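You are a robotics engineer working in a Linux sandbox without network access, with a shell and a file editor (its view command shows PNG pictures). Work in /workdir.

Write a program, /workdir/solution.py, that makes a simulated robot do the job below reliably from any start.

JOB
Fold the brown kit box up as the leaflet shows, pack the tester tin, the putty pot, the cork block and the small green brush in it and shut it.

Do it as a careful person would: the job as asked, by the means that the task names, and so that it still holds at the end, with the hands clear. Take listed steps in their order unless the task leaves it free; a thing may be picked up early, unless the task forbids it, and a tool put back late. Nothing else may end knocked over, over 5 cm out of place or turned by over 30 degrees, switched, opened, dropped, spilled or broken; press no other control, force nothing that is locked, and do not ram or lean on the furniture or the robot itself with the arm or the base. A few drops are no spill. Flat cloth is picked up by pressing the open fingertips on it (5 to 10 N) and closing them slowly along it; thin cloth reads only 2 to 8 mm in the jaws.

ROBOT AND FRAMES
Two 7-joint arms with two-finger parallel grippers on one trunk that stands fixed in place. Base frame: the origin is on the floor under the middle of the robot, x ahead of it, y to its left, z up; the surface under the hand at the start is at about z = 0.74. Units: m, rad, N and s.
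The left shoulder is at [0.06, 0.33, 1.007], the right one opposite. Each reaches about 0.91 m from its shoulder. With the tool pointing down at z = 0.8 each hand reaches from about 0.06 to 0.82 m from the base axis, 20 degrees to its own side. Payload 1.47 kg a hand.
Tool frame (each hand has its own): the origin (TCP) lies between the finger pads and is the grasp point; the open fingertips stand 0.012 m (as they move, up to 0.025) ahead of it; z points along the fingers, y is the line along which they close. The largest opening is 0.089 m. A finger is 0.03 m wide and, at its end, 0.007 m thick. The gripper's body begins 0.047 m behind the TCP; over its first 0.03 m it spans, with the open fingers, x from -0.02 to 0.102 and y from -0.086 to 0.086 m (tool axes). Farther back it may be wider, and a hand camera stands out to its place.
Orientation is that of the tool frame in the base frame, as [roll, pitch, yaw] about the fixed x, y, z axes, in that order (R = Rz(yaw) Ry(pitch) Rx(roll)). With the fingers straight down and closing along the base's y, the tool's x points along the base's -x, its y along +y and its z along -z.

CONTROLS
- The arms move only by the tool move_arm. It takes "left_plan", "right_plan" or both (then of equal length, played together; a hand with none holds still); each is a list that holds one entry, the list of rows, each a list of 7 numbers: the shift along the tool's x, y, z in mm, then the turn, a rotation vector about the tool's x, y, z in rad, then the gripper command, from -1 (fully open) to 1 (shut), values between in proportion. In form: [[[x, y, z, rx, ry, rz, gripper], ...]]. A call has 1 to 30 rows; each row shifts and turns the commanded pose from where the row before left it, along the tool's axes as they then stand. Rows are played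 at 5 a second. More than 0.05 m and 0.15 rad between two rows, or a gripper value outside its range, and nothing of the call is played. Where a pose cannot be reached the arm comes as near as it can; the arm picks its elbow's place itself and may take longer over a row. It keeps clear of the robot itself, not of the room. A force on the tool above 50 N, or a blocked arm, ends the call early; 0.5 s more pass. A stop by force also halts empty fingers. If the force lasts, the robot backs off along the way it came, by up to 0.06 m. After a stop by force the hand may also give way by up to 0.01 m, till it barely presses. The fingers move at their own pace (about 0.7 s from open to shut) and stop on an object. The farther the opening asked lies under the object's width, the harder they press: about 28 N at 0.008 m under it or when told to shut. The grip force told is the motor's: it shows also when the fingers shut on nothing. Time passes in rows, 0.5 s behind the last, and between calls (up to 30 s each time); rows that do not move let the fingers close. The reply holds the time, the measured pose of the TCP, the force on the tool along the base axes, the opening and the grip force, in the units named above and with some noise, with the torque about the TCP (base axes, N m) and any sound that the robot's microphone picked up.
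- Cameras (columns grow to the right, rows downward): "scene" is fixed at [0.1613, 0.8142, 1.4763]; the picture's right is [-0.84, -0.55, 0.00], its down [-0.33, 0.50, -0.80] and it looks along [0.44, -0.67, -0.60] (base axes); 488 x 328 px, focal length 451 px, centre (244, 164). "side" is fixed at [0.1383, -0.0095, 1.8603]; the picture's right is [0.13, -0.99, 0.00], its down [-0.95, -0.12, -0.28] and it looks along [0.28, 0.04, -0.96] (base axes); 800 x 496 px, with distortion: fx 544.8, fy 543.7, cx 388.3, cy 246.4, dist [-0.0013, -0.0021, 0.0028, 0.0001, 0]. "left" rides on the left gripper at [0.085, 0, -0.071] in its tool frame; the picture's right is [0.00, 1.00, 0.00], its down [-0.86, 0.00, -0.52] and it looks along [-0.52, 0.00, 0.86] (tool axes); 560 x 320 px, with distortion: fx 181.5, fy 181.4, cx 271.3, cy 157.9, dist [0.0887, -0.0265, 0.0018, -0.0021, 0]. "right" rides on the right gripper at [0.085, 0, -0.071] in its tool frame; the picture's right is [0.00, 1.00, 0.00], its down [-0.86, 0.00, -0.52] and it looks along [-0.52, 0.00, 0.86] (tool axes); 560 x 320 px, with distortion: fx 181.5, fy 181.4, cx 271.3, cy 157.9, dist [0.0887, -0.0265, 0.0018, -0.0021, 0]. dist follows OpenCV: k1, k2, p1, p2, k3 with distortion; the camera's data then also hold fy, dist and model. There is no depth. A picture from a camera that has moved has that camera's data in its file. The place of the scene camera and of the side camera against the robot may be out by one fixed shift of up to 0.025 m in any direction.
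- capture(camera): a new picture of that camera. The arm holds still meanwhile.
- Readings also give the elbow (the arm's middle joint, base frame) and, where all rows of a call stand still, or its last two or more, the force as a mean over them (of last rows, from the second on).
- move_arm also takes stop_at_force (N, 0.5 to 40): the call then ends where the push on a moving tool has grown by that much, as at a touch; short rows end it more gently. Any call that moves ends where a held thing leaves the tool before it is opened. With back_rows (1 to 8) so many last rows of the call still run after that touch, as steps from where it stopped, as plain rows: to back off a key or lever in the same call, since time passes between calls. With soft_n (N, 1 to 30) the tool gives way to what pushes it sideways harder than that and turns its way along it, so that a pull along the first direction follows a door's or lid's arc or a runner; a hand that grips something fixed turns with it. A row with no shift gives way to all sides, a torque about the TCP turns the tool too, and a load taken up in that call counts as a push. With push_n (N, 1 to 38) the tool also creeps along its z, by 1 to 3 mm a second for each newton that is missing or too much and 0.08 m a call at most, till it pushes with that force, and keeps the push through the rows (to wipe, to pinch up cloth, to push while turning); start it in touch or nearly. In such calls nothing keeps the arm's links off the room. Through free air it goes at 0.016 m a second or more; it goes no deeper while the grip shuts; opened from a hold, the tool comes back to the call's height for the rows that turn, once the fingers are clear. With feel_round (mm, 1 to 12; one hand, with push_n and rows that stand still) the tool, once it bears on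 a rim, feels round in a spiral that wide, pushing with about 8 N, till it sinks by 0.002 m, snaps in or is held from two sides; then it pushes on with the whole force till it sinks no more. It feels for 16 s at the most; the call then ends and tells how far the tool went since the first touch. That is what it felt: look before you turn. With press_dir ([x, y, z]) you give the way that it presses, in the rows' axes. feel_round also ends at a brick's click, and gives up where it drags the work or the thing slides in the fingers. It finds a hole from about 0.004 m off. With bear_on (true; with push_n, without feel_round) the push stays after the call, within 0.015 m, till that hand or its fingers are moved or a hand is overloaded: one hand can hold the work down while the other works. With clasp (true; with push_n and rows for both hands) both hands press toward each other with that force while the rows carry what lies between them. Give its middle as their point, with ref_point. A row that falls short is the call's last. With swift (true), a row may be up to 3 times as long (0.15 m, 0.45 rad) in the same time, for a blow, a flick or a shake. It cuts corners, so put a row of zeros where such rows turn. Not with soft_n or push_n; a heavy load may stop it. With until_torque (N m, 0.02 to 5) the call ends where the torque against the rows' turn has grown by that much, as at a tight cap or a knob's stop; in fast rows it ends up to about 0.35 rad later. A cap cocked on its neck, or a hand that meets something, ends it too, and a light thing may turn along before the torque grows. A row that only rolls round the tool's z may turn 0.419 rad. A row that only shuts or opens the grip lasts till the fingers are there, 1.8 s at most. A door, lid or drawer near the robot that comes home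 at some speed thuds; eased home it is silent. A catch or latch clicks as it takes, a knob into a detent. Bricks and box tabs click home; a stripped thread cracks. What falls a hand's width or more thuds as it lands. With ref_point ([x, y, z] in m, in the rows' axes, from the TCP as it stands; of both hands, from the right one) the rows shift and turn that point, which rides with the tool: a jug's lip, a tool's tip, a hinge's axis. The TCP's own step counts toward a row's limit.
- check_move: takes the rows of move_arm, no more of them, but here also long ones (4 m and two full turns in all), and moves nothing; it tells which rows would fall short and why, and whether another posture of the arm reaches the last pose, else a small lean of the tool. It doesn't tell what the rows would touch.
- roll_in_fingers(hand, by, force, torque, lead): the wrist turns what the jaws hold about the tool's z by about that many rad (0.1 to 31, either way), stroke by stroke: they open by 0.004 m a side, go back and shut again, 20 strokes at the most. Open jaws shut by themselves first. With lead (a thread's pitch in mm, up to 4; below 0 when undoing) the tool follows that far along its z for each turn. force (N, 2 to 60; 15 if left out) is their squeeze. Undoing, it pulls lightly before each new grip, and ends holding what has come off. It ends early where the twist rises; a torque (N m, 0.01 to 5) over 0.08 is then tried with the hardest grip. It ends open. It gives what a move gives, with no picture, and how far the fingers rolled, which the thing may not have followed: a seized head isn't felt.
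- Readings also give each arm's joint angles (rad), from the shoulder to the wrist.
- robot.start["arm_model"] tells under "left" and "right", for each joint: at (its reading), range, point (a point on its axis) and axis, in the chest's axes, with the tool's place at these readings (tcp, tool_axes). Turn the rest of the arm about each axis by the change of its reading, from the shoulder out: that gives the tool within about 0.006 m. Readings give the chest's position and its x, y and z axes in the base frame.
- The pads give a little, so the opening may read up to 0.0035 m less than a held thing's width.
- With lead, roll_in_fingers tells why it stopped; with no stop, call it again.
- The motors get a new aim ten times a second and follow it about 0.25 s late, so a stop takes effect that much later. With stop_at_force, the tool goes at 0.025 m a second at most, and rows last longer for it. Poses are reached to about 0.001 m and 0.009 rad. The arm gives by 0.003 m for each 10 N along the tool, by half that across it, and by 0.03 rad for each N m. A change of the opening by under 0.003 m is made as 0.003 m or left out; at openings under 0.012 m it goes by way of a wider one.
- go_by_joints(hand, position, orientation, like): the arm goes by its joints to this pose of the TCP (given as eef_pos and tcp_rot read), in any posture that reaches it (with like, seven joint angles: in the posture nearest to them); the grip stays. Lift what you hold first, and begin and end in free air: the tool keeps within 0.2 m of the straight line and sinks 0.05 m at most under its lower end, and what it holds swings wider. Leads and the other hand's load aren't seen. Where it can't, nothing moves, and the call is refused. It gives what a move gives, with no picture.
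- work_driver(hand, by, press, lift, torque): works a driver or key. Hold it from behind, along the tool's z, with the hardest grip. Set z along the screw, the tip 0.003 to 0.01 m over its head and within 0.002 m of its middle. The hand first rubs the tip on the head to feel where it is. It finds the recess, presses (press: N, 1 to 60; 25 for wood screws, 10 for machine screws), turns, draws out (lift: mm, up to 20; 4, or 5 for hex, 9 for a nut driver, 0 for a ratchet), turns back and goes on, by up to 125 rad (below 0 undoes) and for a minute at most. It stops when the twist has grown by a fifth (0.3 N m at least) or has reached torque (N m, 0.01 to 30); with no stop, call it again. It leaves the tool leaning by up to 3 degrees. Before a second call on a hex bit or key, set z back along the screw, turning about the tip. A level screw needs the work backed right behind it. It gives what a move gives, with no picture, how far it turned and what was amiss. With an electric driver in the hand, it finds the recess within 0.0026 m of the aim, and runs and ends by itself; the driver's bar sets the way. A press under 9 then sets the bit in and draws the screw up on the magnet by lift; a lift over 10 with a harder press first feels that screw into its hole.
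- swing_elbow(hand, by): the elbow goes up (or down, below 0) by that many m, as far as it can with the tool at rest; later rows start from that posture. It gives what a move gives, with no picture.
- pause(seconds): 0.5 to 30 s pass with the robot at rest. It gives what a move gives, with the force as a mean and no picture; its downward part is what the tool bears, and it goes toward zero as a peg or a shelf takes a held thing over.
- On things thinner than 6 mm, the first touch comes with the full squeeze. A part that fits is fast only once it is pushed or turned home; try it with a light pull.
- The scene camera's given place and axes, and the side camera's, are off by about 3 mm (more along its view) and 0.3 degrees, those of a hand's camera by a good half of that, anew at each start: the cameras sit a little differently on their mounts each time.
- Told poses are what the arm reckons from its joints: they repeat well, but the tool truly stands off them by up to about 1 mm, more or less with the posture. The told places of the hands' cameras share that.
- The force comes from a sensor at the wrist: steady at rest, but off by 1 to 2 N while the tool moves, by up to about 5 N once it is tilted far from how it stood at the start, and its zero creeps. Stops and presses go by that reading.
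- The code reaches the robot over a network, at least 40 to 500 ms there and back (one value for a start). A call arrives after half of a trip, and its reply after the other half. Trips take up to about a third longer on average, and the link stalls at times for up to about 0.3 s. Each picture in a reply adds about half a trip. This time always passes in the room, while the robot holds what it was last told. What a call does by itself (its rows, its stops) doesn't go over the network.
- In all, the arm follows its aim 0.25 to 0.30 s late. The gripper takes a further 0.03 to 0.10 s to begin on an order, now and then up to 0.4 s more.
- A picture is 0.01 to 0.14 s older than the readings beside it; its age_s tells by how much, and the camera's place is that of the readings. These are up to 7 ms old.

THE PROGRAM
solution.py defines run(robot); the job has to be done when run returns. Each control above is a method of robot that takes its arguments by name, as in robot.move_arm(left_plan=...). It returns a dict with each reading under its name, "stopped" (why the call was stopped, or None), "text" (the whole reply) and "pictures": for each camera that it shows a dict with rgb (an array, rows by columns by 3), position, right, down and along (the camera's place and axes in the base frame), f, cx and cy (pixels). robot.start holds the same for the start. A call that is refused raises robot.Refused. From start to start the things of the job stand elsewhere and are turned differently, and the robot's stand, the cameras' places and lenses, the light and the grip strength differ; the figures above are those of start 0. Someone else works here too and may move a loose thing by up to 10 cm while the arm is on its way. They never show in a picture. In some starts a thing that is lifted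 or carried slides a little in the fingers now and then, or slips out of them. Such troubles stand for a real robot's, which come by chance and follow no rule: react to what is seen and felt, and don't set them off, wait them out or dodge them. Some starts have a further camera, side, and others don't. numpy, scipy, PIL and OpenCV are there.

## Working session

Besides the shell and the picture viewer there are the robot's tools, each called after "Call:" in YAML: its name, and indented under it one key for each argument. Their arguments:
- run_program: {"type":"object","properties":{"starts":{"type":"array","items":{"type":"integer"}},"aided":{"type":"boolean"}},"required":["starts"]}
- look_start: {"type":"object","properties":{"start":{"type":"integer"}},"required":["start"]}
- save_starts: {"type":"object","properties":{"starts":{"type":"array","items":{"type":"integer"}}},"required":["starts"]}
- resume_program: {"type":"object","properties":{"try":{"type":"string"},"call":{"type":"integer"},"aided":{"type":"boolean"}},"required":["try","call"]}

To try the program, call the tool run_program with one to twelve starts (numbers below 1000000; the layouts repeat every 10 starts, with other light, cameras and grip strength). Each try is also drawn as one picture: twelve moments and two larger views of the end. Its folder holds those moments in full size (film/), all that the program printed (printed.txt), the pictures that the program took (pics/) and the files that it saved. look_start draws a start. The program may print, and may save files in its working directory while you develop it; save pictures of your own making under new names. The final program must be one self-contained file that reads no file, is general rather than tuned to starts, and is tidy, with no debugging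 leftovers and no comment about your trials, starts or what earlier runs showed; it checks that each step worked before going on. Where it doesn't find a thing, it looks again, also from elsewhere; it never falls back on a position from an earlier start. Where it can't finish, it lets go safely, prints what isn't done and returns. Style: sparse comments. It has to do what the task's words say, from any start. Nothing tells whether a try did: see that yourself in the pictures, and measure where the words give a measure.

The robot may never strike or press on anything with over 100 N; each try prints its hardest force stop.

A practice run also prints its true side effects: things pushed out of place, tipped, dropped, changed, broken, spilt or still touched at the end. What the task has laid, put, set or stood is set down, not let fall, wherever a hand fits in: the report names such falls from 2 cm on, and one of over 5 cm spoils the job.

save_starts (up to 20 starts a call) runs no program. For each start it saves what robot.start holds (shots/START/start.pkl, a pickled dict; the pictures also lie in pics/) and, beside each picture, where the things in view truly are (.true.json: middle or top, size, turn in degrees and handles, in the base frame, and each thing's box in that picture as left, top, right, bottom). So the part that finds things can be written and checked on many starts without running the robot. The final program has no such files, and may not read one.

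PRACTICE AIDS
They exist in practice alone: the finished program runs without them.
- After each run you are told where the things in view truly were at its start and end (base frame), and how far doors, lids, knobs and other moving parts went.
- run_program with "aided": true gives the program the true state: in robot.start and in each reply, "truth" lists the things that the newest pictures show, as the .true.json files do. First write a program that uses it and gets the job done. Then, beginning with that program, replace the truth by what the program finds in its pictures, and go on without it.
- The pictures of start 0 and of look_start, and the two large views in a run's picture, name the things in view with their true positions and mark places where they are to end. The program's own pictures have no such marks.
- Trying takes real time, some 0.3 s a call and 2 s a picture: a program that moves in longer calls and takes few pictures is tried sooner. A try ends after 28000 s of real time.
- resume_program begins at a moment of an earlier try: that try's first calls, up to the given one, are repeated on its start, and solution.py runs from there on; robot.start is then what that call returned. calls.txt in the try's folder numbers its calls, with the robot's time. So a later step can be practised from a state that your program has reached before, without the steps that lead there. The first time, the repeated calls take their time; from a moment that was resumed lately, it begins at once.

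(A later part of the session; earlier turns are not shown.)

View /tmp/inside_071.png

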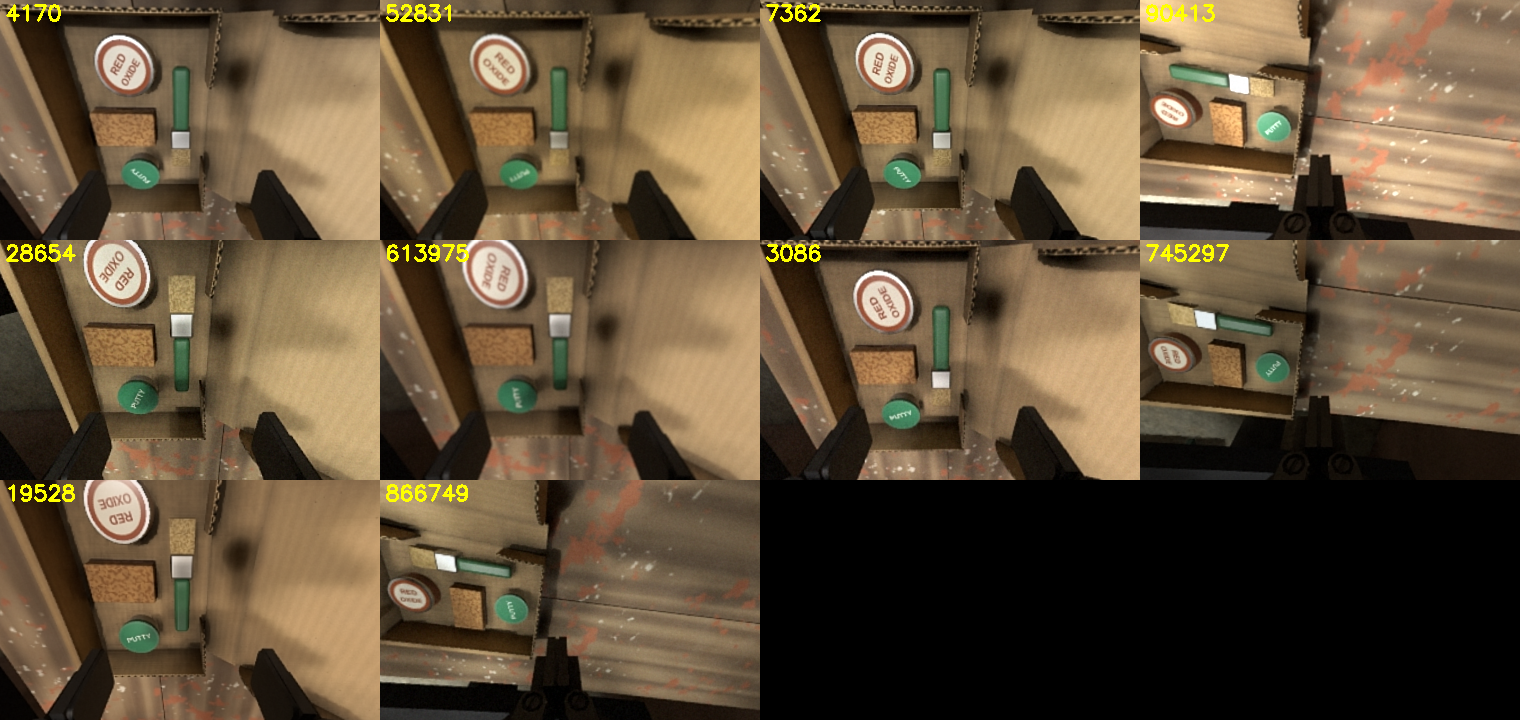

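View /tmp/ends_071.png

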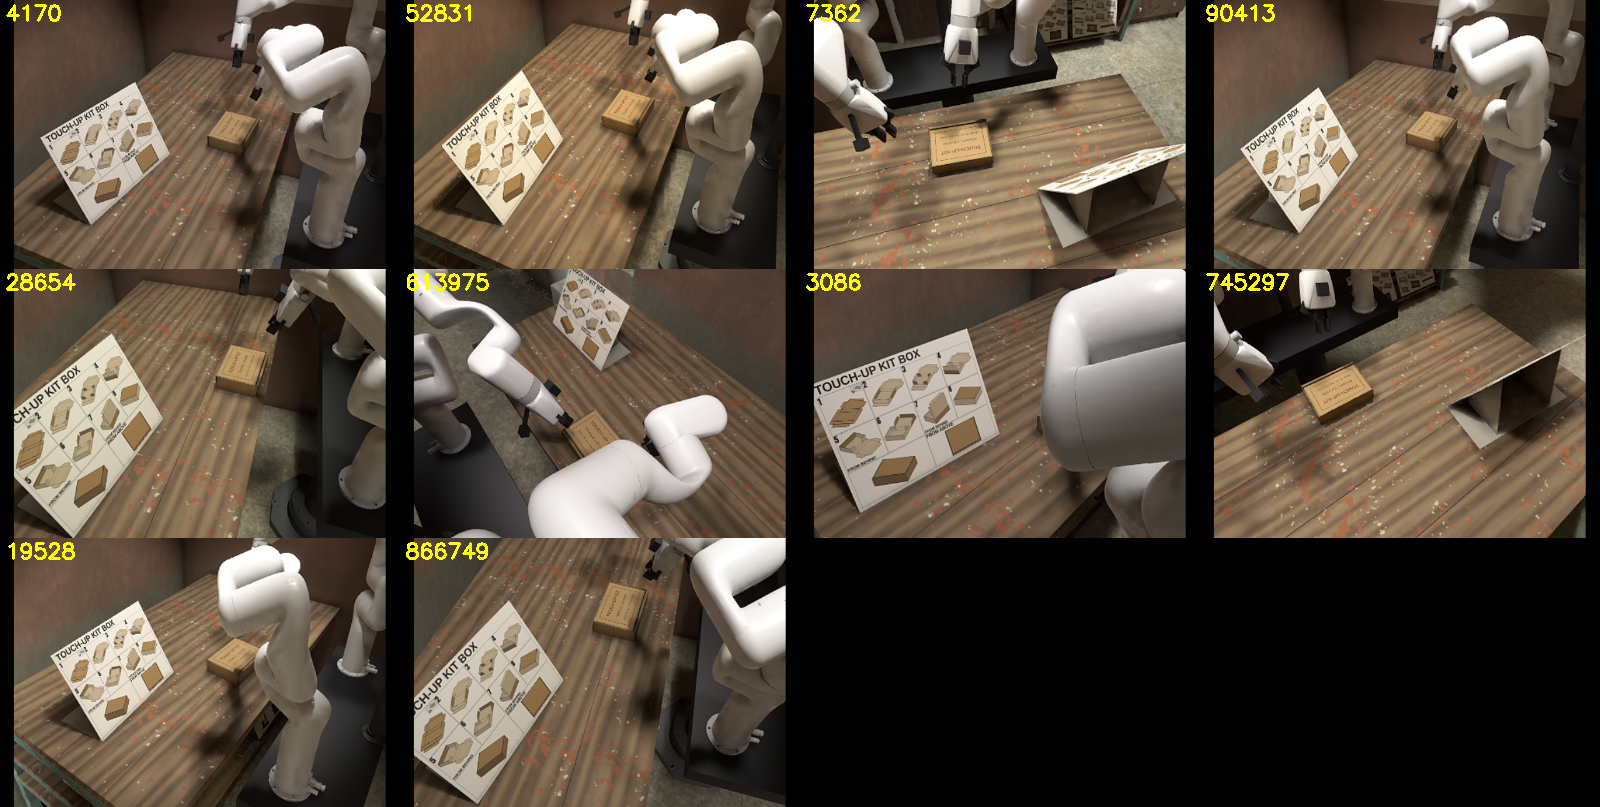

